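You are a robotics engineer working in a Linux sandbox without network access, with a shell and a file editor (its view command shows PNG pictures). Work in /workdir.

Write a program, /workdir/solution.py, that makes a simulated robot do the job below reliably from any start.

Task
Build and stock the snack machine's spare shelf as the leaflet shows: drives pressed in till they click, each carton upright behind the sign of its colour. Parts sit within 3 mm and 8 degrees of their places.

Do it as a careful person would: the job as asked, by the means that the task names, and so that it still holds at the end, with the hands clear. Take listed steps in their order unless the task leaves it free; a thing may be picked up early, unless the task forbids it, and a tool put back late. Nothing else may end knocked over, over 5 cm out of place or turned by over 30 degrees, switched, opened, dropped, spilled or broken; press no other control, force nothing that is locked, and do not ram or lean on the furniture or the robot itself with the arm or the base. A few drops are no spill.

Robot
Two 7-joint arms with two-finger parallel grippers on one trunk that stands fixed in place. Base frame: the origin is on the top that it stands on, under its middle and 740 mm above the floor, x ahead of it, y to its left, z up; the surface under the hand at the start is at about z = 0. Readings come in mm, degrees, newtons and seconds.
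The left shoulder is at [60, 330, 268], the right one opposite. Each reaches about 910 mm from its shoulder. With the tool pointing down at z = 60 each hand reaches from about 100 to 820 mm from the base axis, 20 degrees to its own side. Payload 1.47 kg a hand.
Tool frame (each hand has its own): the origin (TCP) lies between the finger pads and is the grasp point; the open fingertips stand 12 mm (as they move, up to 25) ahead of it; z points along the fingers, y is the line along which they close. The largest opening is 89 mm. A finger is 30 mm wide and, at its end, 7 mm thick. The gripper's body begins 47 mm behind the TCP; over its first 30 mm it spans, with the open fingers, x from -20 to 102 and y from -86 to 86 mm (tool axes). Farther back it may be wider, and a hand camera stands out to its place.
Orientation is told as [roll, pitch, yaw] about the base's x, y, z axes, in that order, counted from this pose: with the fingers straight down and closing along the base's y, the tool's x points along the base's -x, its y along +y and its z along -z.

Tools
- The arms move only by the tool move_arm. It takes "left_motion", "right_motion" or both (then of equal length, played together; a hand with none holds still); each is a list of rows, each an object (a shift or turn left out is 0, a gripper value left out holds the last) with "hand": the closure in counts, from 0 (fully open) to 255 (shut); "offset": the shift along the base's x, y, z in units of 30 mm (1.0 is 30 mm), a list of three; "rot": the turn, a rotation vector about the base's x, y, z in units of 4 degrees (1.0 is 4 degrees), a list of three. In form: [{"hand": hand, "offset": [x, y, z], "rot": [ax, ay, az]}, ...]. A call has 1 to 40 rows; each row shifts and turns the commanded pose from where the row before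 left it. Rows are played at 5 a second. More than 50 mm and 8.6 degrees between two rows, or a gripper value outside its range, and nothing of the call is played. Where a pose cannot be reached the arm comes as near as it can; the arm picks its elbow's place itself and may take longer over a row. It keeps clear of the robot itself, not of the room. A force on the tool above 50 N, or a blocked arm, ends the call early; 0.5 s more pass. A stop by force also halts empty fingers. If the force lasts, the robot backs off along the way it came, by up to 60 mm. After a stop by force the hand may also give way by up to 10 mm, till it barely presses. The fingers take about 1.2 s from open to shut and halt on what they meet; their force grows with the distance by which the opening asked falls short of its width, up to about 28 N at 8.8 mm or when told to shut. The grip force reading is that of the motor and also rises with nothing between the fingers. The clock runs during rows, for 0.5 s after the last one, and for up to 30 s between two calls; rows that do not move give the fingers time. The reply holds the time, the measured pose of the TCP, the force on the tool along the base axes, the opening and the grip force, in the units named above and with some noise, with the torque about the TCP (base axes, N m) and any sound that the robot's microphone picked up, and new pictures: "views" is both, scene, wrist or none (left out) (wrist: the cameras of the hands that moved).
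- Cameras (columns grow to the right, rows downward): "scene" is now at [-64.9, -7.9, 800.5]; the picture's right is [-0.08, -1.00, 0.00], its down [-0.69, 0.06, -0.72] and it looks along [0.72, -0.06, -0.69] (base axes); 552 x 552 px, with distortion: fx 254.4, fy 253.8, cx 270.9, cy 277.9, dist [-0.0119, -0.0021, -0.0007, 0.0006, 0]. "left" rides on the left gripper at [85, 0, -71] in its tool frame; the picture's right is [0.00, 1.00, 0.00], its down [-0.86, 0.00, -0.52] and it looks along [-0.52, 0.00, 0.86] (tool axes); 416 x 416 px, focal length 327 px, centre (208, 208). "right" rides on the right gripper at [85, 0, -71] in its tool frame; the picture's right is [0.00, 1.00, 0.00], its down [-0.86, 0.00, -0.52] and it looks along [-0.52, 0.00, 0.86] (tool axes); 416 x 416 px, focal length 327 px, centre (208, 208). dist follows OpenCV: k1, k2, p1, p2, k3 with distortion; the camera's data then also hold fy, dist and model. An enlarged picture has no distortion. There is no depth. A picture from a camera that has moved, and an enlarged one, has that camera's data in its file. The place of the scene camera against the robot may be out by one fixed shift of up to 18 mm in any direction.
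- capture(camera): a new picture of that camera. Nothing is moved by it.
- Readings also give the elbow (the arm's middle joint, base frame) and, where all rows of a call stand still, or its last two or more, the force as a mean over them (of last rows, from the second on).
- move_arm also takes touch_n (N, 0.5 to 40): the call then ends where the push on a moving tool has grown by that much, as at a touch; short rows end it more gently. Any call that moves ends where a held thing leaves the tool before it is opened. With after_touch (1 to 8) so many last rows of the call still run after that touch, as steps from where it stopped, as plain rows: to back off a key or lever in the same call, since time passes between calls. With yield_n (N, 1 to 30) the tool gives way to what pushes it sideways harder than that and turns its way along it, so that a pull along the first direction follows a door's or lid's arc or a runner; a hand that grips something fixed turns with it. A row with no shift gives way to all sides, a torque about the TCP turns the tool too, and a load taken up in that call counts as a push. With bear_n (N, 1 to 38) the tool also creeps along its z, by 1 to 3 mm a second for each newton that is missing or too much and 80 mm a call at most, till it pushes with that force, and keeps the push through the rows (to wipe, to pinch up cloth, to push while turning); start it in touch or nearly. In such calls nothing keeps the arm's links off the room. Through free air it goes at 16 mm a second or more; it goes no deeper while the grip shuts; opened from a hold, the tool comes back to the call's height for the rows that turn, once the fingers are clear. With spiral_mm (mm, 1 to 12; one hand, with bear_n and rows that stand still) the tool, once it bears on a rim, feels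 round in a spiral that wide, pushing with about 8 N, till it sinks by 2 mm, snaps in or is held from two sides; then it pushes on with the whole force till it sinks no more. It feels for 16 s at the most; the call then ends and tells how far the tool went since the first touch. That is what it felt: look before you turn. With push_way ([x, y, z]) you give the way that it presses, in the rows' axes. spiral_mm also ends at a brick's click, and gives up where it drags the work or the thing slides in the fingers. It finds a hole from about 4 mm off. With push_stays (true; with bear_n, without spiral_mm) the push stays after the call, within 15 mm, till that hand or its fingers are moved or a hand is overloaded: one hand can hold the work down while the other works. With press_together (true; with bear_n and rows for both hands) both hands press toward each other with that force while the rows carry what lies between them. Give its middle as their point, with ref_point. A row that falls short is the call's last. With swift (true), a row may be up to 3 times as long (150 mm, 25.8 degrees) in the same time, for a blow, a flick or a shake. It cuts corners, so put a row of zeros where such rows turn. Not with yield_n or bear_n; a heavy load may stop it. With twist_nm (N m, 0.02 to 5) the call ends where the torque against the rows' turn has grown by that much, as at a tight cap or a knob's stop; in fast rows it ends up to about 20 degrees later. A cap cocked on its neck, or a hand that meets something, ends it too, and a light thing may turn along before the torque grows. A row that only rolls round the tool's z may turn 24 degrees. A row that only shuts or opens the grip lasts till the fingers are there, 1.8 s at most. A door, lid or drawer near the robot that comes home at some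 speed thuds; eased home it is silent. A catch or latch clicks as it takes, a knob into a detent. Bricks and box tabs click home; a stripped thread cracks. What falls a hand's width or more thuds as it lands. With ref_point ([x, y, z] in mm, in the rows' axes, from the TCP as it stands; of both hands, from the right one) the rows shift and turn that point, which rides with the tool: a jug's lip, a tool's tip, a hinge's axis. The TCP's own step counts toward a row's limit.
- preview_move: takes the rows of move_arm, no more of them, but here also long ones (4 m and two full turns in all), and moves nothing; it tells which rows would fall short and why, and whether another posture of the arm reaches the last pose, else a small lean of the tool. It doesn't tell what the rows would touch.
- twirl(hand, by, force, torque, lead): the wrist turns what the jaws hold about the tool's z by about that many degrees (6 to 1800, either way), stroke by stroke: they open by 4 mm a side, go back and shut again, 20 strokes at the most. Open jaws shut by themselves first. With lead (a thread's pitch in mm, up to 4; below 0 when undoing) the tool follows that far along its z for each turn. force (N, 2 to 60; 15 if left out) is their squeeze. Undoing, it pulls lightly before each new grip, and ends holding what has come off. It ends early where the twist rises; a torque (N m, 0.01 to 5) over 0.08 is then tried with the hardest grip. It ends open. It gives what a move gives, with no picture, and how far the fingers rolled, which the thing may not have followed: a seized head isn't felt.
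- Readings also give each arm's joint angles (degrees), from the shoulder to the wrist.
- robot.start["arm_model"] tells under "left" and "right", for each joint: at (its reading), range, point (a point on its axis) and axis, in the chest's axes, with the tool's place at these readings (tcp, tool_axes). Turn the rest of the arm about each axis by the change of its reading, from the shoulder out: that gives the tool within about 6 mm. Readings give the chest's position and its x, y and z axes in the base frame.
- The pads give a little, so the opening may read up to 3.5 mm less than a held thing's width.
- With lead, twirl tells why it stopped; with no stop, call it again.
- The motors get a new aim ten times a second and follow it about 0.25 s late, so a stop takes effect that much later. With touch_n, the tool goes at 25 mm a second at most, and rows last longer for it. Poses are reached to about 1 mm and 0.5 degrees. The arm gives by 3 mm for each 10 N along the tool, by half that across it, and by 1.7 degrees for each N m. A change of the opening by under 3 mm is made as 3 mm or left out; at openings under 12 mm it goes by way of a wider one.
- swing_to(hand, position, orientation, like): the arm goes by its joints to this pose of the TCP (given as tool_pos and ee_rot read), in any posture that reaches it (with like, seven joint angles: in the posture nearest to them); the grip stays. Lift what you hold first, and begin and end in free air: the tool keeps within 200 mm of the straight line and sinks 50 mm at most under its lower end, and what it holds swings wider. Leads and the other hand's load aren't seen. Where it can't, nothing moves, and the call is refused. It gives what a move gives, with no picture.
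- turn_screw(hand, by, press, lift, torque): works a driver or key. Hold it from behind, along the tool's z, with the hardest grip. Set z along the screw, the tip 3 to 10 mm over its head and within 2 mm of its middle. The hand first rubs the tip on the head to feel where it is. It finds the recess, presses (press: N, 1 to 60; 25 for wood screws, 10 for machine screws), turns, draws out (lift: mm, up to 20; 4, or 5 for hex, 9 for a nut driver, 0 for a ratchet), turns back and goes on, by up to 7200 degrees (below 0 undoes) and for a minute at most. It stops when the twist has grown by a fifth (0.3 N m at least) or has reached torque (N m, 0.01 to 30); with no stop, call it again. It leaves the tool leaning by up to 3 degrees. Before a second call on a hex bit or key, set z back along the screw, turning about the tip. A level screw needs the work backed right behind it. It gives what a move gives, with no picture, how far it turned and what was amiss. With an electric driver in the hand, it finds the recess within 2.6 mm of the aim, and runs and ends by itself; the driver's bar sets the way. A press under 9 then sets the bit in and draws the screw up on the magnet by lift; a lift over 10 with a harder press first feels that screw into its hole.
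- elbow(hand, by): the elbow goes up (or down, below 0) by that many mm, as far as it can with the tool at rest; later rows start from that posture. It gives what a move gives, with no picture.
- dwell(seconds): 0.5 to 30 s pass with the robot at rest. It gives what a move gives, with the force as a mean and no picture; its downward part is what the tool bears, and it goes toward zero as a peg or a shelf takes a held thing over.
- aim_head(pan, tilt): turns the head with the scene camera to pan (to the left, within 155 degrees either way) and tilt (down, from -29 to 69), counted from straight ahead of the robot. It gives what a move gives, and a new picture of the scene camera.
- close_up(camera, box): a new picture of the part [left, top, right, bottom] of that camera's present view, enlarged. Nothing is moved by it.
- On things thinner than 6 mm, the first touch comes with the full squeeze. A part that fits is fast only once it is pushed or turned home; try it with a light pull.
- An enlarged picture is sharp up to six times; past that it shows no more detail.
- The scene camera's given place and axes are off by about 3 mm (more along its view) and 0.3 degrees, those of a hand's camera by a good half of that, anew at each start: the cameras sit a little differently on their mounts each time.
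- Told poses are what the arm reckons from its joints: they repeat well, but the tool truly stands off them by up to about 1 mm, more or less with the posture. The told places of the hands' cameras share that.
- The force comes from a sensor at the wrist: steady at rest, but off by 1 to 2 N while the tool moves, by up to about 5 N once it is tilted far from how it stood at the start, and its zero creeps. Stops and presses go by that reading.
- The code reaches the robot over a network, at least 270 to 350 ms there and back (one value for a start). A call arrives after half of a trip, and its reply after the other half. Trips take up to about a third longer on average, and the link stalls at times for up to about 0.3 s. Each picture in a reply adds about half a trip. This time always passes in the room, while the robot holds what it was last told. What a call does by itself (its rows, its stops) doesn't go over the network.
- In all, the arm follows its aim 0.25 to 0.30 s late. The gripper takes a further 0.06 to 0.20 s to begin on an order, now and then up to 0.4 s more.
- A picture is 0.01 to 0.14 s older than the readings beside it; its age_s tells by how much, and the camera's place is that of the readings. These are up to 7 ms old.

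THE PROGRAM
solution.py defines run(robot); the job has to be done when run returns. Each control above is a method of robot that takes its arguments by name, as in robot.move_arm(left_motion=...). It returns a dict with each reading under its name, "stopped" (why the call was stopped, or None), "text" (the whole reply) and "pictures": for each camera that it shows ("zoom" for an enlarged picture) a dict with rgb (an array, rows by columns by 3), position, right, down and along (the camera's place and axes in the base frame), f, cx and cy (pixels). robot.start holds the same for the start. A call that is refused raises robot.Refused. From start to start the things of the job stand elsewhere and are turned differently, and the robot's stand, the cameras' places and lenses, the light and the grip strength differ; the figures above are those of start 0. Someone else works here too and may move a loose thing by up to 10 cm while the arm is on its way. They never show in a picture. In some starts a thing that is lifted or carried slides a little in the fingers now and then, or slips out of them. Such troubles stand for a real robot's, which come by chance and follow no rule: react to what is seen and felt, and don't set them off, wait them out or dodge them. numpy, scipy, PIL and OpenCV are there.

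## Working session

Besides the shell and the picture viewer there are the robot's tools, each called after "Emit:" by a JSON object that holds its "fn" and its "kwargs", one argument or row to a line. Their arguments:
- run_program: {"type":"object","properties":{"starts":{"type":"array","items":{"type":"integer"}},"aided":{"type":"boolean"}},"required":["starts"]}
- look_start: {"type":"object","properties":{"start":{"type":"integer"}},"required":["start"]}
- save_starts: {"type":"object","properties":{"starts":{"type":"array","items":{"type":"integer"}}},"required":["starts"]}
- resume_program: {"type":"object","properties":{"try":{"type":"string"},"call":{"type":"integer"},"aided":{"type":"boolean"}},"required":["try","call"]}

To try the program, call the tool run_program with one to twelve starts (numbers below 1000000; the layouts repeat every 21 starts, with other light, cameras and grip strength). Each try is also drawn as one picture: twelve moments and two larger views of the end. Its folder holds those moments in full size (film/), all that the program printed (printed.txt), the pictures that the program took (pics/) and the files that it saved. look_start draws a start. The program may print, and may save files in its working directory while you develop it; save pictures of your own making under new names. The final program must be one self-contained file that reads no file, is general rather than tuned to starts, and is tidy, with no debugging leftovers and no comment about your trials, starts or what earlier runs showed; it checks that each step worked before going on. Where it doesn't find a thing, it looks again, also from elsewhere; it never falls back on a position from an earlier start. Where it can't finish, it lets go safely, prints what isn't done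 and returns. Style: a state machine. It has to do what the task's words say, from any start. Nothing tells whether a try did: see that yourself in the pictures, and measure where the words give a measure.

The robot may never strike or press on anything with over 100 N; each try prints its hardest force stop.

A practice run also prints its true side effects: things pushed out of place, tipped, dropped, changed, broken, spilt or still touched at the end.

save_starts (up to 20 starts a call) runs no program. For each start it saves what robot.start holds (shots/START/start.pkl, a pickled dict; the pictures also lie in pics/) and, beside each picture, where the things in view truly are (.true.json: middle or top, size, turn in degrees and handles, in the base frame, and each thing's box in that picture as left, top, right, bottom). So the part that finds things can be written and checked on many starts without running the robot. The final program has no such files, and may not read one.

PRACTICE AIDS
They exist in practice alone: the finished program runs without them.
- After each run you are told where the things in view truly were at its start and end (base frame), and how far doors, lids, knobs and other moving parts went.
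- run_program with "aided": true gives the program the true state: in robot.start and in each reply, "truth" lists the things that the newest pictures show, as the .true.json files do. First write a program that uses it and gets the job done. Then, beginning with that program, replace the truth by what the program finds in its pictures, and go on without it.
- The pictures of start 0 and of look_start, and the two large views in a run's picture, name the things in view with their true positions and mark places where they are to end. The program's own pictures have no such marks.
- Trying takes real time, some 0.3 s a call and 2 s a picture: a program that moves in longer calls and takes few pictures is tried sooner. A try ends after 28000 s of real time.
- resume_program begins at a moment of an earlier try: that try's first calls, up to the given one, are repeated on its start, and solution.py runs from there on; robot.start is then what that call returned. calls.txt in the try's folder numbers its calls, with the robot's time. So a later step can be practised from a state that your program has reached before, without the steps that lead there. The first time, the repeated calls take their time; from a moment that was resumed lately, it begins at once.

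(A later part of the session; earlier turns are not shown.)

```bash
cd /workdir; cat src/h_job.py
```

```text
# ---------------------------------------------------------------- the job

State = enum.Enum("State", "SURVEY READ_LEAFLET COUNT_PARTS CHOOSE SEARCH NUDGE APPROACH GRASP HAND_OVER "
                           "CARRY_OVER ALIGN INSERT PRESS RELEASE PRESS_HOME CHECK PUT_BACK LOST REVIEW LET_GO FINISH DONE")


class Job:
    """The state machine: each state is a method that does one step, checks it and names the next state."""

    TRIES = 8  # takings of one part before it is given up
    DITHER = ((0, 0), (0, 0), (1.5, 0), (-1.5, 0), (0, 1.5), (0, -1.5))  # aims of one part's tries to go in

    def __init__(self, robot):
        self.cell = Cell(robot)
        self.lanes = None
        self.part, self.carry, self.push, self.place = None, None, None, None
        self.origin, self.first_grip, self.gripped, self.witness = None, None, None, None
        self.tries, self.misses = collections.Counter(), 0
        self.shunned, self.given_up = collections.defaultdict(set), set()
        self.shaken = False  # whether something has fallen since the shelf was last looked over

    def run(self):
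        state = State.SURVEY
        while state is not State.DONE:
            state = self.step(state)

    def step(self, state):
        try:
            return getattr(self, state.name.lower())()
        except Exception as trouble:
            print(f"{state.name} broke off: {trouble!r}")
            if state is State.FINISH:
                return State.DONE
            return State.FINISH if state is State.LET_GO else State.LET_GO

    @property
    def arm(self):
        return self.carry.arm

    def again(self, what, limit):
        """Count one more try of something; false once it has had its share."""
        self.tries[what] += 1
        return self.tries[what] <= limit

    def goal(self):
        return self.cell.deck.pose @ self.place if self.carry.final else self.carry.target

    def still_held(self):
        return self.arm.width > max(1.2, self.gripped - 3)

    # ---- getting to know the table

    def survey(self):
        cell = self.cell
        views = cell.overview()
        cell.spot_deck(views)
        cell.spot_leaflet()
        seen = cell.deck.pose
        if cell.calibrate_hand(cell.right) and cell.calibrate_hand(cell.left) and cell.calibrate_head(views, seen):
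            cell.spot_trays(views)
            return State.READ_LEAFLET
        return State.SURVEY if self.again("survey", 3) else State.FINISH

    def read_leaflet(self):
        cell, tries = self.cell, self.tries["leaflet"]
        panel = apply(cell.leaflet.pose @ BOARD, (np.mean(PLAN_PANEL[0]) - 70, np.mean(PLAN_PANEL[1]) + 50, 0))
        view = cell.look_at(cell.left, panel, 380 - 40 * tries, 180 - 20 * tries, -15)
        if view and fit(cell.leaflet, [view], [TABLE], LYING_FLAT, spans=(8, 5, 3)) > 0.2:
            self.lanes = read_lanes(view, cell.leaflet)
        if self.lanes:
            print("lanes from left to right:", ", ".join(self.lanes))
            return State.COUNT_PARTS
        cell.overview()
        cell.spot_leaflet()
        return State.READ_LEAFLET if self.again("leaflet", 3) else State.FINISH

    def count_parts(self):
        cell = self.cell
        for tray, distance, yaw in ((cell.rack, 330, 45), (cell.tray, 400, 90)):
            views = cell.look_round(tray.centre + 15 * Z, distance, yaw)
            fit(tray, views, [TABLE, cell.deck], LYING_FLAT, spans=(8, 4, 2))
            cell.refresh(views)
        return State.CHOOSE

    def search(self):
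        if not self.cell.search(self.part) and not self.again((self.part, "search"), 1):
            self.given_up.add(self.part)
        return State.REVIEW if self.shaken else State.CHOOSE

    # ---- choosing what to do next

    def places_for(self, part):
        """The places that the part may go to and on which nothing else lies, in the base frame."""
        cell, places = self.cell, PLACES[part.kind.name]
        if part.colour in self.lanes:
            places = [places[self.lanes.index(part.colour)]]
        taken = [other.place[:3, 3] for other in cell.parts if other.place is not None]
        loose = Relief([other for other in cell.parts if other.place is None and other.pose is not None and other is not part])
        return [cell.deck.pose @ place @ flip for place in places for flip in part.kind.flips
                if all(np.linalg.norm(place[:3, 3] - spot) > 5 for spot in taken)
                and not loose.under(apply(cell.deck.pose @ place, part.shape.skin), 3).any()]

    def planner(self, part):
        cell = self.cell
        spots = sorted(itertools.product(range(350, 651, 30), range(-520, 581, 30)),
                       key=lambda spot: math.dist(spot, part.centre[:2]) + math.dist(spot, cell.deck.centre[:2]))
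        return Planner(part, cell.arms, cell.bodies(part), cell.leaflet, self.places_for(part), spots, self.shunned[part])

    def todo(self):
        """The parts of the first step that isn't done."""
        todo = [part for part in self.cell.parts if part.place is None and part not in self.given_up]
        step = min((BUILD_ORDER.index(part.kind.name) for part in todo), default=0)
        return [part for part in todo if part.kind.name == BUILD_ORDER[step]]

    def note_if_in_place(self, part):
        """A part may have fallen into its place, or not have left it."""
        for place in self.places_for(part):
            off = difference(part.pose, place, place @ frame(part.shape.centre))
            if np.linalg.norm(off[:2]) < 2 and abs(off[2]) < 3 and np.linalg.norm(off[3:]) < math.radians(5):
                part.pose, part.place = place, inverse(self.cell.deck.pose) @ place
        return part.place is not None

    def best_carry(self, planners):
        for carries, limit in ((1, Planner.GOOD_ENOUGH), (3, math.inf)):
            plans = [(planner.part, planner.plan(planner.part.pose, carries)) for planner in planners]
            plans = [(part, carry) for part, carry in plans if carry and carry.cost < limit]
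            if plans:
                self.part, self.carry = min(plans, key=lambda plan: plan[1].cost)
                self.place = inverse(self.cell.deck.pose) @ (self.carry.relay or self.carry).target
                return True
        return False

    def choose(self):
        cell = self.cell
        for part in cell.parts:
            if part.place is None and part.pose is not None and not part.kind.thin:
                self.note_if_in_place(part)
            if part.kind.name == "drive" and part.place is not None and not part.latched and self.again((part, "press"), 2):
                self.part = part
                return State.PRESS_HOME
        todo = self.todo()
        if not todo:
            return State.REVIEW
        self.part = next((part for part in todo if part.pose is None), None)
        if self.part:
            return State.SEARCH
        fallen = [part for part in todo if part.last_seen is not None]
        for group in (fallen, [part for part in todo if part not in fallen]):
            planners = [self.planner(part) for part in group]
            if self.best_carry(planners):
                return State.APPROACH
            if any(self.note_if_in_place(part) for part in group):
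                return State.CHOOSE
            for planner in planners:
                self.part, self.push = planner.part, planner.nudge(planner.part.pose)
                if self.push and self.again((self.part, "nudge"), 5):
                    return State.NUDGE
        self.part = (fallen + todo)[0]
        self.part.lose()
        self.shunned[self.part].clear()
        if not self.again((self.part, "plan"), 2):
            self.given_up.add(self.part)
        return State.CHOOSE

    def nudge(self):
        """Push a lying plate into the open with the shut fingertips."""
        cell, part, (arm, start, shift) = self.cell, self.part, self.push
        if cell.travel(arm, cell.aloft(arm, start), 0):
            near = shifted(start, 8 * Z)
            arm.follow(straight(arm.aim, near, 5) + straight(near, shifted(start, -1.2 * Z), 1.5), touch_n=2.5)
            if arm.is_at(start):
                arm.move(shifted(arm.aim, shift), 5, touch_n=7)
                part.pose = shifted(part.pose, arm.pose[:3, 3] - start[:3, 3])
            arm.move(cell.aloft(arm, arm.aim), 30)
        part.lose()
        self.shunned[part].clear()
        return State.CHOOSE

    # ---- taking a part

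    def approach(self):
        """Hover over the part and see that it still lies as planned."""
        cell, arm, part = self.cell, self.arm, self.part
        if not self.again((part, "approach"), 3 * self.TRIES) or self.tries[part] >= self.TRIES:
            self.given_up.add(part)
            return State.CHOOSE
        planned = part.pose
        tool = planned @ self.carry.hold.tool
        if not cell.travel(arm, cell.aloft(arm, shifted(tool, 35 * way_out(tool))), self.carry.take_opening):
            self.shunned[part].add(self.carry.hold)
            return State.CHOOSE
        if not cell.confirm(part, cell.views_of(part, arm)):
            part.lose()
            return State.CHOOSE
        moved = np.linalg.norm(part.vertices - apply(planned, part.shape.vertices), axis=1).max()
        return State.CHOOSE if moved > 5 else State.GRASP

    def withdraw(self):
        """Lift the open fingers off a part."""
        arm = self.arm
        clear = shifted(arm.aim, 35 * way_out(arm.aim))
        arm.follow(straight(arm.aim, clear, 12) + straight(clear, self.cell.aloft(arm, clear), 30))

    def pinch(self, arm, hold):
        """Shut the fingers on the part; if they have it, it is this arm's load from now on."""
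        arm.set_opening(0)
        if not max(1.2, hold.width - 3.5) < arm.width < hold.width + (6 if hold.skims else 3):
            return False
        off = difference(inverse(arm.pose) @ self.part.pose, inverse(hold.tool), np.eye(4))
        arm.held, arm.grip = self.part, nudged(np.eye(4), off * (1, 0, 1, 0, 1, 0)) @ inverse(hold.tool)
        self.first_grip, self.gripped, self.misses, self.part.latched = arm.grip, arm.width, 0, False
        return True

    def grasp(self):
        cell, arm, part, hold = self.cell, self.arm, self.part, self.carry.hold
        self.tries[part] += 1
        tool, slot = part.pose @ hold.tool, cell.slot_of(part)
        near = shifted(tool, 35 * way_out(tool))
        arm.move(shifted(near, Z * max(0, arm.aim[2, 3] - near[2, 3])))
        way = straight(arm.aim, near, 5) + straight(near, tool, 5)
        touched = arm.follow(way + (straight(tool, tool @ frame(9 * Z), 1.5) if hold.skims else []), touch_n=4)["stopped"]
        if hold.skims:
            there = apply(inverse(tool), arm.pose[:3, 3])[2] > -1.5
        else:
            there = not touched and arm.is_at(tool, 3)
        if there:
            cell.emptied += [] if slot is None else [slot]
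            if self.pinch(arm, hold):
                self.origin = arm.pose
                arm.move(shifted(arm.aim, 15 * Z), 5)
                return State.LOST if not self.still_held() else State.HAND_OVER if self.carry.relay else State.CARRY_OVER
            arm.set_opening(self.carry.take_opening)
        if not there or hold.skims:
            self.shunned[part].add(hold)
        self.withdraw()
        part.lose()
        return State.CHOOSE

    def hand_over(self):
        """Hold the part out, and let the other hand take it by its faces."""
        cell, giver, relay = self.cell, self.arm, self.carry.relay
        taker, back = relay.arm, frame(-STAND_OFF * Z)
        met = (cell.travel(giver, self.carry.target @ inverse(giver.grip)) and self.still_held()
               and cell.travel(taker, self.part.pose @ relay.hold.tool @ back, relay.take_opening))
        if not met or not self.still_held():
            return State.LOST
        tool = self.part.pose @ relay.hold.tool
        taker.move(tool, 5, touch_n=3)
        if taker.is_at(tool, 4) and self.pinch(taker, relay.hold):
            giver.held = None
            giver.set_opening(self.carry.leave_opening)
            giver.move(giver.aim @ back, 15)
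            self.carry, self.origin = relay, cell.free_spot(taker, relay.target)
            return State.CARRY_OVER
        self.shunned[self.part].add(relay.hold)
        taker.set_opening(relay.take_opening)
        taker.move(tool @ back, 15)
        return State.PUT_BACK if self.still_held() else State.LOST

    def carry_over(self):
        """Bring the part over its goal."""
        cell, arm = self.cell, self.arm
        if not (self.still_held() and cell.travel(arm, self.goal() @ inverse(arm.grip), stay_up=True)):
            return State.LOST
        self.witness = cell.post_witness(arm, self.goal()) if self.part.kind.thin and self.still_held() else None
        return State.ALIGN if self.still_held() else State.LOST

    # ---- putting it down

    def align(self):
        """Measure the part against its goal, first from high up and then from just over the rim."""
        cell, arm, part = self.cell, self.arm, self.part
        rise = part.kind.rim + 8 if self.carry.final else 25
        for _ in range(4):
            views = cell.views_of(part, arm, self.witness)
            if not self.still_held():
                return State.LOST
            if self.carry.final and not cell.follow_deck(views[:1]):
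                return State.CARRY_OVER if self.again("deck", 6) and cell.find_deck() else State.PUT_BACK
            cell.sight_load(arm, views, self.first_grip)
            hover = shifted(self.goal() @ inverse(arm.grip), Z * rise)
            if arm.is_at(hover, 4):
                return State.INSERT
            arm.move(shifted(hover, Z * max(0, arm.aim[2, 3] - hover[2, 3])))
            if arm.move(hover, 5, touch_n=4)["stopped"] and self.still_held():
                arm.move(shifted(arm.aim, 15 * Z))
        return State.PUT_BACK

    def insert(self):
        arm, part, final = self.arm, self.part, self.carry.final
        aside = self.cell.deck.pose[:3, :2] @ self.DITHER[self.misses]
        seat = shifted(self.goal() @ inverse(arm.grip), aside)
        arm.aim, self.cell.sounds = arm.pose, ""
        arm.move(shifted(seat, Z * (arm.aim[2, 3] - seat[2, 3])))
        arm.move(shifted(seat, -Z * 14), 2.5, touch_n=8 if final else 3)
        if not self.still_held():
            return State.LOST
        if arm.pose[2, 3] - seat[2, 3] < (10 if not final else 2 if part.kind.thin else 4):
            return State.PRESS if final and part.kind.name == "drive" else State.RELEASE
        arm.move(shifted(seat, Z * (max(arm.pose[2, 3] - seat[2, 3], part.kind.rim) + 8)), 5)
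        self.misses += 1
        return State.ALIGN if self.misses < len(self.DITHER) else State.PUT_BACK

    def push_down(self, arm, force):
        """Push on the drive with this force, and listen for its click."""
        arm.move(shifted(arm.aim, -1.5 * force * Z), 1.6, touch_n=force)
        self.part.latched = self.cell.sounds.rfind("snap") > self.cell.sounds.rfind("pop")

    def press(self):
        """Push the drive home while it is still in the fingers."""
        self.push_down(self.arm, 21)
        return State.RELEASE

    def release(self):
        arm, part = self.arm, self.part
        arm.set_opening(self.carry.leave_opening)
        arm.held, part.pose = None, self.goal()
        part.place = self.place if self.carry.final else None
        self.withdraw()
        return State.CHECK

    def press_home(self):
        """Press on a drive's top with shut fingers, harder each time, till it clicks."""
        cell, part = self.cell, self.part
        point = apply(part.pose, Z * (part.shape.high[2] + tip_length(0)))
        relief = Relief(cell.bodies(part))
        tools = [(arm, frame(point, part.pose[:3, :3] @ tool_axes(yaw))) for arm in cell.arms for yaw in range(0, 360, 45)]
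        arm, top = min(tools, key=lambda option: option[0].strain(option[1], cell.leaflet) - option[0].sign * point[1] / 500
                       + relief.tightness(apply(option[1], gripper_points(0, 0))))
        if cell.travel(arm, cell.aloft(arm, top), 0):
            cell.sounds = ""
            arm.move(shifted(top, 15 * Z), 20)
            arm.move(shifted(top, -5 * Z), 2.5, touch_n=4)
            for force in (24, 31, 38):
                if not part.latched:
                    self.push_down(arm, force)
            arm.move(cell.aloft(arm, top), 20)
        return State.CHOOSE

    def check(self):
        cell, part = self.cell, self.part
        views = cell.views_of(part, self.arm, self.witness)
        if not self.carry.final:
            if not cell.confirm(part, views):
                part.lose()
            return State.CHOOSE
        cell.follow_deck(views[:1])
        if not cell.sits_right(part, views) and (self.witness and self.again((part, "check"), 1)
                                                 or not cell.sits_right(part, cell.look_round(part.centre, 230, 45))):
            part.lose()
            return State.CHOOSE
        print(part.name, "is in its place")
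        return State.CHOOSE

    def put_back(self):
        """Return a part that won't go in, or that hangs loosely in the fingers, to where it was taken from."""
        cell, arm, part = self.cell, self.arm, self.part
        self.shunned[part].add(self.carry.hold)
        cell.travel(arm, shifted(self.origin, 40 * Z))
        arm.move(shifted(self.origin, -3 * Z), 3, touch_n=3)
        arm.set_opening(self.carry.take_opening)
        cell.emptied = [slot for slot in cell.emptied if np.linalg.norm(slot[:2, 3] - part.centre[:2]) > 20]
        return self.let_be()

    def lost(self):
        if self.arm.width > 1.2:
            return State.PUT_BACK
        print(self.part.name, "slipped out of the fingers")
        self.shaken = bool(level_at([self.cell.deck], *self.part.centre[:2]))
        return self.let_be()

    def let_be(self):
        """Leave a part that has to be looked for anew."""
        self.arm.held = None
        self.withdraw()
        self.part.lose()
        return State.CHOOSE

    # ---- the end

    def review(self):
        """Look the whole shelf over; what isn't in its place any more is done again."""
        cell, self.shaken = self.cell, False
        views = cell.look_round(cell.deck.centre + 30 * Z, 330, 45)
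        if not (views and cell.follow_deck(views)) and cell.find_deck():
            views = cell.look_round(cell.deck.centre + 30 * Z, 330, 45)
        wrong = [part for part in cell.parts if part.place is not None and not cell.sits_right(part, views)
                 and not cell.sits_right(part, cell.look_round(part.centre, 230, 90))]
        for part in wrong:
            part.lose()
        return State.CHOOSE if self.todo() and self.again("review", 10) else State.FINISH

    def let_go(self):
        """After a step that broke off: set down what is held, clear the hands and go on if that makes sense."""
        cell = self.cell
        for arm in cell.arms:
            arm.aim = arm.pose
            if arm.held:
                tool = cell.free_spot(arm, arm.held.pose)
                cell.travel(arm, shifted(tool, 25 * Z))
                arm.move(shifted(tool, -15 * Z), 3, touch_n=3)
                arm.set_opening(arm.width + 14)
                arm.held.lose()
                arm.held = None
            arm.move(cell.aloft(arm, arm.aim), 20)
        if self.part:
            self.tries[self.part] += 2
        return State.CHOOSE if self.lanes and self.again("trouble", 5) else State.FINISH

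    def finish(self):
        faults = [f"{part.name} is not in its place" for part in self.cell.parts if part.place is None]
        faults += ["a drive did not click" for part in self.cell.parts
                   if part.kind.name == "drive" and part.place is not None and not part.latched]
        print("not done: " + "; ".join(faults) if faults else "the shelf is built and stocked")
        for arm in self.cell.arms:
            self.cell.park(arm)
        return State.DONE


def run(robot):
    Job(robot).run()
```

```bash
cd /workdir; cat src/f_plan.py; cat dev.py
```

```text
# ---------------------------------------------------------------- planning

CRUISE = 120.0  # empty hands pass this high over the table
HEADROOM = 22.0  # loads pass this high over what is under them
STAND_OFF = 90.0  # a hand comes to and leaves a hand-over along its fingers, by this much


class Relief:
    """The heights of bodies over the table, on a grid of 1 mm."""

    CORNER, SIZE = np.array([0, -850]), np.array([950, 1700])

    def __init__(self, bodies):
        self.heights, self.widened = np.zeros(self.SIZE, np.float32), {}
        for body in bodies:
            for corners, planes in zip(body.shape.corners, body.shape.planes):
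                self.add(apply(body.pose, corners), planes @ inverse(body.pose))

    def add(self, corners, planes):
        low = np.clip(np.floor(corners[:, :2].min(0) - self.CORNER), 0, self.SIZE - 1).astype(int)
        high = np.clip(np.ceil(corners[:, :2].max(0) - self.CORNER), 0, self.SIZE - 1).astype(int) + 1
        x, y = np.ogrid[low[0]:high[0], low[1]:high[1]]
        top = np.full(high - low, corners[:, 2].max())
        for a, b, c, d in planes[planes[:, 2] > 0.2]:
            top = np.minimum(top, -(a * (x + self.CORNER[0]) + b * (y + self.CORNER[1]) + d) / c)
        under = np.zeros(high - low, np.uint8)
        paint(under, (corners[:, :2] - self.CORNER - low)[:, ::-1], 1)
        patch = self.heights[low[0]:high[0], low[1]:high[1]]
        np.maximum(patch, top * under, out=patch, casting="unsafe")

    def under(self, points, margin):
        """The greatest height within this margin of each point."""
        if margin not in self.widened:
            outline = cv2.MORPH_ELLIPSE if margin < 10 else cv2.MORPH_RECT
            self.widened[margin] = cv2.dilate(self.heights, cv2.getStructuringElement(outline, (2 * margin + 1,) * 2))
        cells = np.clip(points[:, :2] - self.CORNER + 0.5, 0, self.SIZE - 1).astype(int)
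        return self.widened[margin][cells[:, 0], cells[:, 1]]

    def room(self, points, margin):
        return float((points[:, 2] - self.under(points, margin)).min())

    def tightness(self, points):
        """What it costs to bring these points down from above; infinite if they would touch something."""
        cost = math.inf
        for margin, price in ((1, 2.5), (3, 0.7), (5, 0.25), (9, 0.0)):
            if self.room(points, margin) < 1.5:
                break
            cost = price
        return cost


class Hold:
    """A way to hold a part: `tool` is the tool's pose in the part's frame.

    A hold that `skims` takes a lying plate by its edges, with the fingertips down on what it lies on.
    """

    def __init__(self, tool, width, cost, skims=False):
        self.tool, self.width, self.cost, self.skims = tool, width, cost, skims
        self.feelers = apply(tool, gripper_corners(self.opening(3.5)))

    def opening(self, gap):
        return round(min(max(self.width + 2 * gap, 13), WIDEST))


def both_ways(tips, aside, axis, ahead, width, cost, skims=False):
    """The two holds, half a turn of the wrist apart, whose fingertips end at this point."""
    return [Hold(frame(tips - ahead * tip_length(width), np.column_stack([aside * side, axis * side, ahead])),
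                 width, cost, skims) for side in (1, -1)]


def face_holds(kind):
    """Pinches all round each pair of faces, with their cost: small, shallow or lopsided contacts cost more."""
    for index, ranges, dislike in kind.faces:
        axis, width, centre = np.eye(3)[index], round(np.ptp(ranges[index])), ranges.mean(1)
        lines = [np.arange(a + 0.5, b, 1.0) if k != index else centre[k:k + 1] for k, (a, b) in enumerate(ranges)]
        face = np.stack(np.meshgrid(*lines), -1).reshape(-1, 3) - centre
        for angle in range(0, 360, 10):
            ahead = turn(axis, angle) @ (Y if index == 2 else -Z)
            aside = np.cross(axis, ahead)
            along, across = face @ ahead, face @ aside
            for offset in np.array([0, -0.3, 0.3, -0.7, 0.7]) * min(across.max(), 60):
                strip = np.abs(across - offset) < 14
                for depth in (9, 14.5, 21, 28):
                    tip = along[strip].min() + depth
                    touch = face[strip & (along < tip - 1)]
                    if len(touch) >= 60 and tip <= along.max() + 6:
                        lopsided = abs((touch.mean(0) + centre - kind.shape.centre) @ aside)
                        cost = dislike + 200 / len(touch) + (28 - depth) / 14 + lopsided / 30 + abs(offset) / 60
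                        yield from both_ways(centre + aside * offset + ahead * tip, aside, axis, ahead, width, cost)


def edge_holds(kind):
    """Pinches of a plate across its edges, square to it or askew for one that lies at a slope."""
    size = kind.shape.high - kind.shape.low
    for index, normal, slope in itertools.product((0, 2), (Y, -Y), (0, -15, 15, -30, 30)):
        if size[index] < 70:
            aside = np.cross(np.eye(3)[index], normal)
            axis, ahead = turn(aside, slope) @ np.eye(3)[index], turn(aside, slope) @ normal
            tips = kind.shape.centre + ahead * (((kind.shape.vertices - kind.shape.centre) @ ahead).max() - 1.8)
            half = size[2 - index] / 2
            for offset in [*np.linspace(8 - half, half - 8, 2 * int((half - 8) / 12) + 3), half + 2, -half - 2]:
                if abs(offset) < 100:
                    cost = 1 + abs(offset) / 35 + abs(slope) / 10 + 1.5 * (abs(offset) > half)
                    yield from both_ways(tips + aside * offset, aside, axis, ahead, round(size @ np.abs(axis)), cost, True)


@functools.cache
def holds_for(kind):
    return list(face_holds(kind)) + (list(edge_holds(kind)) if kind.thin else [])


@functools.cache
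def go_together(giver, taker):
    """Whether two grippers keep clear of each other while one takes a part from the other."""
    between = inverse(taker.tool) @ giver.tool
    points = apply(between, gripper_points(giver.width, giver.opening(6)))
    return angle_between(between[:3, 2], Z) > 55 and all(
        shape.gap(points + away, 15) > least for away in (0, 20 * Z, 45 * Z, -20 * between[:3, 2], -45 * between[:3, 2])
        for shape, least in ((finger_shape(taker.opening(8)), 6), (finger_shape(taker.width), 6), (HAND, 12)))


def tilt_of(tool):
    return angle_between(tool[:3, 2], -Z)


def way_out(tool):
    """The direction in which open fingers leave a part: as nearly upward as lies between them."""
    return unit(Z - tool[:3, 1] * tool[2, 1])


class Transfer:
    """One carry: an arm takes the part with a hold and puts it down at a pose, which may be its place."""

    def __init__(self, arm, hold, take_opening, leave_opening, target, cost):
        self.arm, self.hold, self.target, self.cost = arm, hold, target, cost
        self.take_opening, self.leave_opening = take_opening, leave_opening
        self.final = False
        self.relay = None  # the other arm's carry, if the target is where that one takes the part over


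# Shut fingers come down by a lying plate's edge at `start` and push it along with their narrow side.
Nudge = collections.namedtuple("Nudge", "arm start shift")


class Planner:
    """Plans how to bring one part to its place past the other bodies, setting it down on the way if need be."""

    GOOD_ENOUGH, EXTRA_CARRY, STEEPEST, PATIENCE = 5.0, 2.0, 72, 1500

    def __init__(self, part, arms, others, leaflet, goals, spots, shunned=()):
        self.part, self.arms, self.leaflet, self.goals = part, arms, leaflet, goals
        self.relief = Relief(others)
        self.holds = [hold for hold in holds_for(part.kind) if hold not in shunned]
        self.tools = np.array([hold.tool for hold in self.holds])
        self.costs = np.array([hold.cost for hold in self.holds])
        self.feelers = np.array([hold.feelers for hold in self.holds])
        self.spots = spots
        self.known = {}

    def rough(self, pose, comfort):
        """For each arm and hold, the cost of its tilt with the part at this pose; infinite if plainly impossible."""
        tools = pose @ self.tools
        tilts = np.degrees(np.arccos(np.clip(-tools[:, 2, 2], -1, 1)))
        raised = tools + frame(Z * CRUISE) - np.eye(4)
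        fits = np.array([arm.chain.slack(raised) > 10 for arm in self.arms])
        fits &= (tilts < self.STEEPEST) & (np.abs(tools[:, 2, 1]) < 0.6)
        rest = np.flatnonzero(fits.any(0))
        points = apply(pose, self.feelers[rest].reshape(-1, 3))
        blocked = (points[:, 2] - self.relief.under(points, 1) < 1.5).reshape(len(rest), self.feelers.shape[1]).any(1)
        fits[:, rest[blocked]] = False
        return np.where(fits, (tilts / comfort) ** 2, np.inf)

    def clears_part(self, pose, tool, hold, opening):
        """Whether the gripper gets to and from the hold without brushing the part itself."""
        shape, out = self.part.shape, way_out(tool) @ pose[:3, :3]
        fingers, shut = (apply(hold.tool, finger_shape(width).skin) for width in (opening, hold.width + 2))
        return (shape.gap(shut, 3) > 0.3 and shape.gap(apply(hold.tool, HAND.skin), 3) > 1
                and HAND.gap(apply(inverse(hold.tool), shape.skin), 3) > 1
                and all(shape.gap(fingers + out * rise, 3) > 1.5 for rise in (0, 6, 12, 20, 30, 45)))

    def room_for(self, pose, hold, gaps):
        """The cost and the opening for the gripper to be at the part at this pose."""
        key = (pose.tobytes(), hold, gaps)
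            tool, options = pose @ hold.tool, []
            for gap, price in gaps:
                points = apply(tool, gripper_points(hold.width, hold.opening(gap)))
                if abs(tool[2, 1]) > 0.05:
                    points = np.vstack([points, points + 30 * way_out(tool)])
                options.append((price + self.relief.tightness(points) * (0.7 + gap / 20), hold.opening(gap)))
            self.known[key] = next((option for option in sorted(options) if option[0] < math.inf
                                    and self.clears_part(pose, tool, hold, option[1])), (math.inf, None))

    def reach_cost(self, arm, pose, hold):
        key = (pose.tobytes(), hold, arm)
            tool = pose @ hold.tool
            self.known[key] = arm.strain(tool, self.leaflet)
            if self.known[key] < math.inf:
                self.known[key] = max(self.known[key], arm.strain(shifted(tool, Z * CRUISE), self.leaflet))

    def taking(self, start, hold):
        gaps = ((14, 0), (8, 0.2), (4, 0.6)) if self.part.kind.thin and not hold.skims else ((8, 0), (4, 0.6))
        return self.room_for(start, hold, gaps)

    def leaving(self, target, hold):
        return self.room_for(target, hold, ((6, 0), (3.5, 0.2)))

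    def transfer(self, start, targets, comfort, limit):
        """The cheapest carry from a pose to one of the targets, if there is one below the limit."""
        best, taking = None, self.costs + self.rough(start, 35)
        if taking.min() >= limit or not targets:
            return None
        bounds = np.array([taking + self.rough(target, comfort) for target in targets])
        order = np.argsort(bounds, axis=None)[:self.PATIENCE]
        for which, side, index in zip(*np.unravel_index(order, bounds.shape)):
            arm, hold, target, cost = self.arms[side], self.holds[index], targets[which], bounds[which, side, index]
            if cost >= limit:
                break
            cost += self.taking(start, hold)[0] + (0.0 if arm.sign * (start[1, 3] - target[1, 3]) > 0 else 0.5)
            cost += self.leaving(target, hold)[0] if cost < limit else 0
            for pose in (start, target):
                cost += self.reach_cost(arm, pose, hold) if cost < limit else 0
            if cost < limit:
                best = Transfer(arm, hold, self.taking(start, hold)[1], self.leaving(target, hold)[1], target, cost)
                limit = cost - 0.1
        return best

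    def ends(self, arm, poses, comfort, room, count):
        """The cheapest holds of one arm on the part at any of these poses, as (cost, hold, pose)."""
        bounds = np.array([self.costs + self.rough(pose, comfort)[self.arms.index(arm)] for pose in poses])
        found = []
        for which, index in zip(*np.unravel_index(np.argsort(bounds, axis=None)[:self.PATIENCE], bounds.shape)):
            hold, pose, cost = self.holds[index], poses[which], bounds[which, index]
            if cost == math.inf or len(found) == count:
                break
            cost += room(pose, hold)[0]
            cost += self.reach_cost(arm, pose, hold) if cost < math.inf else 0
            found += [(cost, hold, pose)] if cost < math.inf else []
        return found

    def meeting(self, holds):
        """The cost and the part's pose for the left and the right hand to have these two holds on it at once."""
        left, right = (hold.tool[:3, 2] for hold in holds)
        down, across = unit(left + right), unit(right - left)
        axes = np.array([np.cross(across, -down), across, -down])
        options = []
        for y, yaw in itertools.product((0, -90, 90), (0, -30, 30)):
            pose = frame((510, y, 0), turn(Z, yaw) @ axes)
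            points = np.vstack([apply(pose @ hold.tool, gripper_corners(hold.width)) for hold in holds]
                               + [apply(pose, self.part.shape.vertices)])
            pose = shifted(pose, Z * (CRUISE - points[:, 2].min()))
            options.append((sum(arm.strain(shifted(pose @ hold.tool, -back * pose[:3, :3] @ hold.tool[:3, 2]), self.leaflet)
                                for arm, hold in zip(self.arms, holds) for back in (0, STAND_OFF)), pose))
            if options[-1][0] < 0.5:
                break
        return min(options, key=lambda option: option[0])

    def relay(self, start, limit):
        """The cheapest way for one arm to take the part and hand it to the other, which puts it in its place."""
        pairs = []
        for giver, taker in (self.arms, self.arms[::-1]):
            takes = self.ends(giver, [start], 35, self.taking, 24)
            leaves = self.ends(taker, self.goals, 15, self.leaving, 60) if takes and self.goals else []
            pairs += [(a[0] + b[0] + self.EXTRA_CARRY, giver, a[1], taker, b[1], b[2]) for a in takes for b in leaves]
        best = None
        for cost, giver, first, taker, second, goal in sorted(pairs, key=lambda pair: pair[0]):
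            if cost < limit and go_together(first, second):
                strain, pose = self.meeting((first, second)[::giver.sign])
                if cost + strain < limit:
                    limit = cost + strain - 0.1
                    best = Transfer(giver, first, self.taking(start, first)[1], first.opening(6), pose, cost + strain)
                    best.relay = Transfer(taker, second, second.opening(8), self.leaving(goal, second)[1], goal, 0)
                    best.relay.final = True
        return best

    def stages(self, axes):
        """Poses with these axes, turned every way, on the free spots."""
        for x, y in self.spots:
            level = float(self.relief.under(np.array([[x, y]]), 1)[0])
            poses = [resting(self.part.shape, spin @ axes, x, y, level) for spin in spins(0, 360, 30)]
            feet = np.vstack([apply(pose, self.part.shape.vertices) for pose in poses])
            if level <= TRAY_TOP and np.ptp([*self.relief.under(feet, 12), *self.relief.under(feet, 1), level]) < 1:
                yield poses

    def plan(self, start, carries=3):
        """The first carry of the cheapest way found; its cost is that of the whole way."""
        best = self.transfer(start, self.goals, 15, 12)
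        if best:
            best.final = True
        if self.part.kind.thin and not (best and best.cost < self.GOOD_ENOUGH):
            best = self.relay(start, best.cost if best else 20) or best
        if carries == 1 or best and best.cost < (12 if self.part.kind.thin else self.GOOD_ENOUGH):
            return best
        rests = sorted(self.part.kind.rests + [ON_BACK, ON_SIDES[1]], key=lambda rest: -rest[2] @ start[2, :3])
        options = [(UPRIGHT, 1)] + [(rests[0], carries - 1)] * (rests[0] is not UPRIGHT and carries > 2)
        options += [(rest, 2) for rest in self.part.kind.rests[1:3] if carries > 2 and rest is not rests[0]]
        if self.part.kind.thin:
            options = [(max((ON_FRONT, ON_BACK), key=lambda rest: rest[2] @ start[2, :3]), 1)]
        for axes, further in options:
            found = 0
            for poses in itertools.islice(self.stages(axes), 40):
                first = self.transfer(start, poses, 35, (best.cost if best else 30) - self.EXTRA_CARRY - 0.5)
                rest = first and self.plan(first.target, further)
                if rest and (not best or first.cost + rest.cost + self.EXTRA_CARRY < best.cost):
                    best, first.cost = first, first.cost + rest.cost + self.EXTRA_CARRY
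                found += bool(rest)
                if found == (5 if further == 1 else 2):
                    break
            if best and best.cost < 11:
                break
        return best

    def bedding(self, pose):
        """The points of a plate but for its rim, which may well lie against something."""
        shape = self.part.shape
        return apply(pose, np.clip(shape.skin, shape.low + (3, 0, 3), shape.high - (3, 0, 3)))

    def slides(self, start):
        """Pushes by which a lying plate runs into nothing, as (where the fingertips start, their shift, the plate's poses).

        Pushed in the middle of an edge it slides; pushed near the end of a long edge it swings about its other end.
        """
        shape, least = self.part.shape, min(self.relief.room(self.bedding(start), 1), 0) - 2
        spots = [(X, 0), (-X, 0), *itertools.product((Z, -Z), (0, 0.7, -0.7))]
        for (edge, share), slant in itertools.product(spots, (0, -8, 8, -20, 20, -40, 40)):
            point, pivot = apply(start, shape.centre + (shape.high - shape.centre) * [edge + share * X, -share * X])
            way, poses = turn(Z, slant) @ unit(start[:3, :3] @ -edge * (1, 1, 0)), []
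            for distance in range(5, 46 if share or abs(slant) > 20 else 151, 5):
                swing = aligning(unit((point - pivot) * (1, 1, 0)), unit((point + way * distance - pivot) * (1, 1, 0)))
                poses.append((frame(pivot - swing @ pivot, swing) if share else frame(way * distance)) @ start)
                points = self.bedding(poses[-1])[shape.skin[:, 0] * share >= 0]
                if self.relief.room(points, 1) < least or not 330 < points[:, 0].mean() < 650:
                    break
                if distance % 15 == 0:
                    yield point - way * (20 + abs(slant) / 8) - Z * shape.high[1], way * (distance + 5), (poses[-1], poses[-3])

    def ease_at(self, pose):
        """The cost of taking a plate that has come to lie level at about this pose."""
        shape, level = self.part.shape, aligning(pose[:3, 1] * np.sign(pose[2, 1]), Z) @ pose[:3, :3]
        pose = resting(shape, level, *apply(pose, shape.centre)[:2], 0)
        pose = shifted(pose, -Z * self.relief.room(self.bedding(pose), 1))
        return min((end[0] for arm in self.arms for end in self.ends(arm, [pose], 35, self.taking, 2)), default=math.inf)

    def pushes(self, tips, shift):
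        """The nudges by which the fingertips can go from here by this shift, each with its cost."""
        for arm, side in itertools.product(self.arms[::1 if tips[1] > 0 else -1], (1, -1)):
            first = frame(tips + Z * tip_length(0), np.column_stack([side * unit(shift), np.cross(side * unit(shift), Z), -Z]))
            points = np.vstack([apply(shifted(first, shift * share), gripper_points(0, 0)) for share in np.linspace(0, 1, 8)])
            cost = 2 * self.relief.tightness(points[points[:, 2] > tips[2] + 20])
            if (cost < math.inf and self.relief.room(points, 1) > -1.5
                    and all(arm.strain(shifted(first, by), self.leaflet) < 3 for by in (0 * Z, shift, CRUISE * Z))):
                yield cost, Nudge(arm, first, shift)

    def nudge(self, start):
        """How best to push a plate out from where the fingers find no room at its edges, or None."""
        options = []
        for tips, shift, (after, short) in self.slides(start) if self.part.kind.thin and abs(start[2, 1]) > 0.85 else ():
            for price, push in itertools.islice(self.pushes(tips, shift), 1):
                cost, length = self.ease_at(after), np.linalg.norm(shift)
                cost += min(2, self.ease_at(short) - cost) + angle_of(inverse(start) @ after) / 30 if cost < math.inf else 0
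                options.append((price + min(cost + length / 70, 20 - length / 70), push))
        return min(options, key=lambda option: option[0])[1] if options else None


# ---- development logging
import pickle, time, traceback
np.set_printoptions(suppress=True, precision=1, linewidth=200)
_J = []; _n = [0, 0]; _LOG = []; _REC = []; _TR = {}
def _say(*a): _LOG.append('[%.0f #%d] ' % (_J[0].cell.readings['time'], _n[0]) + ' '.join(map(str, a)))
def _r(v): return np.round(np.asarray(v, float), 2).tolist()
_K = (1, 1, 1, 57, 57, 57)
_call = Cell.call
def _c(self, name, **k):
    r = _call(self, name, **k); _n[0] += 1; _n[1] += len(r.get('pictures') or {})
    hp = [l for l in r['text'].split('\n') if l.startswith('hardest press')]
    if hp and hp != _TR.get('hp'): _TR['hp'] = hp; _say('  ! PRESSED', name, hp[0][-8:], self.left.read('joint angles'), self.right.read('joint angles'))
    if name == 'swing_to': _TR['swings'] = _TR.get('swings', 0) + 1
    if r.get('truth'): _TR['now'] = _TR.get('now', [])[-60:] + [(_n[0], t) for t in r['truth']]
    if r.get('stopped') and 'as was asked' not in str(r['stopped']) or r.get('heard'): _say('  !', name, str(r.get('stopped'))[:120], '|', r.get('heard'))
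    return r
Cell.call = _c
def _true(p):
    c = [t for n, t in _TR.get('now', []) if n >= _n[0] - 2 and p.kind.name in t['name'] and (p.colour in t['name'] or len(p.kind.shapes) == 1)]
    if not c: return ''
    t = min(c, key=lambda t: np.linalg.norm(t['centre'] - p.centre)); e = p.centre - t['centre']
    return f" | err {e @ p.pose[:3, :3]} tilt {t.get('tilt')} yaw {t.get('yaw')}" if np.linalg.norm(e) < 40 else ' | none near'
_vi = View.__init__
def _v(self, *a, **k): _vi(self, *a, **k); self.serial = _n[1]
View.__init__ = _v
_follow = Arm.follow
_DROP = {}; _P = dict(drive=.08, pusher=.15, divider=.35, guard=.45, sign=.45, carton=.25); _RNG = []; _LIMIT = 2600
_pinch = Job.pinch
def _p(self, arm, hold):
    if not _RNG: _RNG.append(np.random.default_rng(int(abs(self.cell.robot.start['left_tool_pos'][0] * 1000 + self.cell.robot.start['right_tool_pos'][1] * 10)) + 7))
    if self.part not in _DROP: _DROP[self.part] = int(_RNG[0].integers(4, 52)) if _RNG[0].random() < _P.get(self.part.kind.name, 0) else None
    ok = _pinch(self, arm, hold)
    if not ok: _say('  pinch failed', arm.width, hold.width)
    return ok
Job.pinch = _p
def _f(self, poses, opening=None, **k):
    if self.held and _DROP.get(self.held) is not None and 'views' not in k:
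        i = _DROP[self.held]; _DROP[self.held] -= len(poses)
        if i < len(poses):
            _DROP[self.held] = None; i = min(i, 36); rows = self.rows(poses[:i + 2]); rows[i]['hand'] = counts_for(self.width + 12)
            r = self.cell.call('move_arm', **{self.side + '_motion': rows + [{}] * 2}, **k); self.aim = self.pose
            if self.width > 1: self.move(self.cell.aloft(self, self.aim), opening=self.width + 12); self.set_opening(0)
            _say('  INJECTED drop', self.held.name, 'row', i, 'of', len(poses), self.held.centre); return dict(r, stopped='injected')
    r = _follow(self, poses, opening, **k)
    e = difference(self.pose, poses[-1], frame(poses[-1][:3, 3])) * _K
    if r['stopped'] and 'as was asked' in r['stopped']: _say('  touch', self.side, 'at', self.pose[:3, 3], 'short', e[:3], 'F', self.read('force'), 'T', _r(self.read('wrist_torque')))
    elif np.abs(e).max() > 2.5 and 'bear_n' not in k: _say('  SHORT', self.side, e, self.read('joint angles'), self.read('force'), [l for l in r['text'].split('\n') if not l.startswith(('left', 'right', 'chest', 'head', 'time'))])
    return r
Arm.follow = _f
def _state(c): return [(b.pose, getattr(b, 'place', None), getattr(b, 'last_seen', None)) for b in [c.deck, c.leaflet, c.tray, c.rack] + c.parts]
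def _vm(v): return (v.serial, v.told, v.camera.mount, v.camera.gain, v.f, v.middle, [('hand' if b.shape is HAND else -b.shape.high[2] + 58 if len(b.shape.corners) == 1 else next(w for w in range(90) if finger_shape(w) is b.shape), b.pose) for b in v.extra])
def _wrap(cls, name, show):
    f = getattr(cls, name)
    def g(self, *a, **k):
        vs = next((x for x in a if isinstance(x, list) and x and isinstance(x[0], View)), [])
        p = a[0].held if a and isinstance(a[0], Arm) else a[0] if a and isinstance(a[0], Part) else None
        _REC.append(dict(name=name, call=_n[0], views=[_vm(v) for v in vs], state=_state(self), part=self.parts.index(p) if p in self.parts else None,
                         tool=a[0].pose if a and isinstance(a[0], Arm) else None, more=[x for x in a if isinstance(x, np.ndarray)], truth=[t for n, t in _TR.get('now', []) if n >= _n[0] - 2]))
        i = len(_REC) - 1; pre = show(self, a, None, None); r = f(self, *a, **k); _say('  ', name, 'r%d' % i, show(self, a, r, pre)); return r
    setattr(cls, name, g)
_fit = fit; _last = []
def fit(*a, **k):
    r = _fit(*a, **k); _last[:] = [round(r, 2), a[0].pose]; return r
_fwd = Cell.fit_with_deck
def _w(self, part, *a):
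    r = _fwd(self, part, *a); _last[:] = [round(r, 2), part.pose, _true(part)]; return r
Cell.fit_with_deck = _w
_cal = calibrate
def calibrate(*a, **k):
    r = _cal(*a, **k); _say('   calibrate %.2f' % r, difference(a[0].mount, np.eye(4), np.eye(4)) * _K, a[3].pose[:2, 3]); return r
_wrap(Cell, 'sight_load', lambda s, a, r, pre: 0 if pre is None else
      f"{r:.2f} n{len(a[1])} grip {difference(a[0].grip, inverse(_J[0].carry.hold.tool), np.eye(4)) * _K} deck {s.deck.pose[:2, 3]} {yaw_of(s.deck.pose):.2f}{_last[2]}")
_wrap(Cell, 'follow_deck', lambda s, a, r, pre: 0 if pre is None else f"{r} {_last[0]} {s.deck.pose[:2, 3]} {yaw_of(s.deck.pose):.2f}")
_wrap(Cell, 'confirm', lambda s, a, r, pre: a[0].pose if pre is None else
      f"{a[0].name} {r} {_last[0]} {a[0].centre} moved {difference(_last[1], pre, frame(a[0].centre)) * _K}{_true(a[0])}")
_wrap(Cell, 'sits_right', lambda s, a, r, pre: 0 if pre is None else
      f"{a[0].name} {r} {_last[0]} off {difference(_last[1], a[0].pose, a[0].pose @ frame(a[0].shape.centre)) * _K}{_true(a[0])}")
_wrap(Cell, 'refresh', lambda s, a, r, pre: [p.pose is None for p in s.parts] if pre is None else
      'found ' + '; '.join(f"{p.name} {p.centre} {'' if p.pose[2, 2] > .99 else p.pose[2, :3].round(2).tolist()}" for p, m in zip(s.parts, pre) if m and p.pose is not None)
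      + ' | missing ' + ','.join(p.name for p in s.parts if p.pose is None))
_print = print
def print(*a): _say('=', *a, *([traceback.format_exc()] if 'broke off' in a[0] else []))
def _save():
    open('log.txt', 'w').write('\n'.join(_LOG) + '\n'); pickle.dump(_REC, open('rec.pkl', 'wb'))
def _run(self):
    _J.append(self); state = State.SURVEY; seen = collections.Counter()
    try:
      while state is not State.DONE:
        t = time.process_time(); nxt = self.step(state); c = self.carry; extra = ''; seen[state.name] += 1
        if nxt is State.APPROACH:
            extra = f"{self.part.name} {self.part.centre} {c.arm.side} to {'place' if c.final else 'relay' if c.relay else 'stage'} {c.target[:3, 3]} cost {c.cost:.1f} w{c.hold.width} open {c.take_opening}/{c.leave_opening} tilt {tilt_of(self.part.pose @ c.hold.tool):.0f}/{tilt_of(c.target @ c.hold.tool):.0f} tcp {c.hold.tool[:3, 3]}"
        if nxt is State.NUDGE: extra = f'{self.part.name} {self.part.centre} {self.push.arm.side} by {self.push.shift}'
        if state in (State.INSERT, State.PRESS) and c.arm.held:
            extra = f"off seat {c.arm.pose[:3, 3] - (self.goal() @ inverse(c.arm.grip))[:3, 3]} F {c.arm.read('force')}"
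        if state in (State.GRASP, State.CARRY_OVER, State.HAND_OVER): extra = f"width {c.arm.width} F {c.arm.read('force')} grip {c.arm.read('grasp_force')}"
        _say(state.name, '>', nxt.name, extra, 'cpu %.0f' % (time.process_time() - t))
        state = nxt
        if self.cell.readings['time'] > _LIMIT: _say('= DEV TIME LIMIT'); break
    except Exception: _say('= CRASH', traceback.format_exc()); _print(traceback.format_exc()[-600:])
    _save(); _print([l for l in _LOG if '] = ' in l][-1], {k: v for k, v in seen.items() if k in ('SEARCH', 'GRASP', 'PUT_BACK', 'LOST', 'NUDGE', 'LET_GO')})
Job.run = _run
```

```bash
cd /workdir; cat ed.py replay.py tcase.py lg.sh ev.py; sed -n 40,75p src/b_view.py | head -5; ls runs | tail -12
```

```text
def sub(f,a,b,n=1):
    s=open('/workdir/'+('src/' if f[1]=='_' else '')+f).read(); assert s.count(a)>=1,(f,a); open('/workdir/'+('src/' if f[1]=='_' else '')+f,'w').write(s.replace(a,b) if n==0 else s.replace(a,b,n))
def between(f,a,b,new):
    """replace from the start of a up to (not including) b"""
    p='/workdir/'+('src/' if f[1]=='_' else '')+f; s=open(p).read(); i=s.index(a); j=s.index(b,i+1) if b else len(s); open(p,'w').write(s[:i]+new+s[j:])
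from lib import *
np.set_printoptions(suppress=True,precision=1,linewidth=200)
_K=(1,1,1,57,57,57)
class _R: pass
def recs(run): return pickle.load(open(f'/workdir/runs/{run}/rec.pkl','rb'))
def replay(run,i,R=None):
    r=(R or recs(run))[i]
    files=sorted(glob.glob(f'/workdir/runs/{run}/pics/*.png'),key=lambda f:int(os.path.basename(f).split('_')[0]))[2:]
    rb=_R(); rb.start=pickle.load(open('/workdir/shots/1/start.pkl','rb')); c=Cell(rb)
    for b,(pose,place,*more) in zip([c.deck,c.leaflet,c.tray,c.rack]+c.parts,r['state']):
        b.pose=pose
        if isinstance(b,Part): b.place=place; b.last_seen=(more or [None])[0]
    vs=[]
    for serial,told,mount,gain,f,mid,extra in r['views']:
        cam=Camera(); cam.mount=mount; cam.gain=gain if run>'014' else np.ones(3,np.float32)*.85
        vs.append(View(dict(rgb=cv2.imread(files[serial])[:,:,::-1],f=f,cx=mid[0]+.5,cy=mid[1]+.5),cam,told,[Body(HAND if w=='hand' else limb_shape(-w) if w<0 else finger_shape(w),p) for w,p in extra],c.trays))
    return c,(None if r['part'] is None else c.parts[r['part']]),vs,r
def show(c,bodies,vs,size=560,span=2.5):
    return [cv2.resize(draw(v,[Outline(v,b,c.scenery(),3).search(span) for b in bodies],2,.8),(size,size),interpolation=cv2.INTER_AREA) for v in vs]
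from sheet import *
from tplan import case
def planned(run,i,name):
    R=recs(run); st=[(p,pl) for p,pl,_ in R[i]['state']]
    rb=type('R',(),{})(); rb.start=pickle.load(open('/workdir/shots/1/start.pkl','rb')); idx=[q.name for q in Cell(rb).parts].index(name) if isinstance(name,str) else name
    j,c,p=case(('','',idx,st)); return j,c,p,j.planner(p)
#!/bin/bash
# run, from time, to time, [grep -v], [width]
awk -v a=$2 -v b=$3 '{t=substr($1,2)+0; if(t>=a&&t<=b)print}' runs/$1/log.txt | grep -vE "${4:-zzzz}" | sed -E 's/ +/ /g; s/\[ /[/g; s/ cpu [0-9]$//' | cut -c1-${5:-190}
import sys,re,glob
for f in sorted(glob.glob(f'runs/{sys.argv[1]}*/log.txt'),key=lambda f:int(re.search(r'start(\d+)',f)[1])):
    out=[]; cur=''
    for l in open(f):
        m=re.match(r'\[(\d+) #(\d+)\] +(.*)',l)
        if not m: continue
        t,s=m[1],m[3]; e=None
        if m2:=re.match(r'CHOOSE > APPROACH (.*?) \[.*to (\w+)',s):
            cur=m2[1].replace(' ','')[-7:]; 
            e='\x00'+cur+('' if m2[2]=='place' else '/'+m2[2])
        elif 'INJECTED' in s: e='inj'
        elif 'held thing left' in s and s.startswith('!'): e='SLIP'+t
        elif 'PRESSED' in s: e='ARMPRESS'+t
        elif s.startswith('!') and 'snap' not in s and 'thud' not in s: e='STOP'+t
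        elif 'pop' in s and s.startswith('!'): e='POP'+t
        elif s.startswith('APPROACH > CHOOSE'): e='noconf'+t
        elif s.startswith('GRASP > CHOOSE'): e='nograsp'+t
        elif s.startswith('GRASP > LOST'): e='liftlost'+t
        elif s.startswith('INSERT > ALIGN'): e='miss'
        elif re.match(r'(INSERT|ALIGN|HAND_OVER) > LOST',s): e=s.split()[0].lower()+'lost'+t
        elif '> PUT_BACK' in s: e='back'+t
        elif s.startswith('sits_right') and 'False' in s: e='sits?'+t
        elif s.startswith('SEARCH >'): e='S'
        elif s.startswith('CHOOSE > CHOOSE'): e='noplan'
        elif s.startswith('SHORT') and 'stopped' not in s: e='short'+t
        elif 'is in its place' in s and 'not done' not in s: e='ok'
        elif s.startswith('SURVEY > SURVEY') or s.startswith('READ_LEAFLET > READ'): e='RESURVEY'
        elif 'PRESS_HOME >' in s: e='presshome'
        elif s.startswith('NUDGE >'): e='NUDGE'+t
        elif 'broke off' in s: e='BROKE'+t
        elif 'CRASH' in s or 'LIMIT' in s: e='CRASH'
        if e: out.append(e)
    txt=' '.join(out); txt=re.sub(r'\x00\w+ ok ?(?=\x00|$)','.',txt); txt=re.sub(r'(\w+ )\1+',lambda m:m[1].strip()+'*%d '%(len(m[0])//len(m[1])),txt).replace('\x00','| ')
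    print(f.split('/')[1][4:],txt[:int(sys.argv[2]) if len(sys.argv)>2 else 420])
             "orange": (hue > -68) & (hue < -30) & (depth > 0.5),
             "green": (hue > -145) & (hue < -92) & (cold < -0.36),
             "blue": (hue > 100) & (hue < 140) & (depth > 0.17),
             "table": (np.hypot(warm + 0.19, cold + 0.18) < 0.11) & (bright > 1.75),
             "rim": (hue > 140) & (depth > 0.09) & (bright < 2.2),
018_start13
019_start22
019_start35
019_start39
020_start21
020_start24
020_start26
020_start28
020_start30
020_start33
020_start36
020_start40
```

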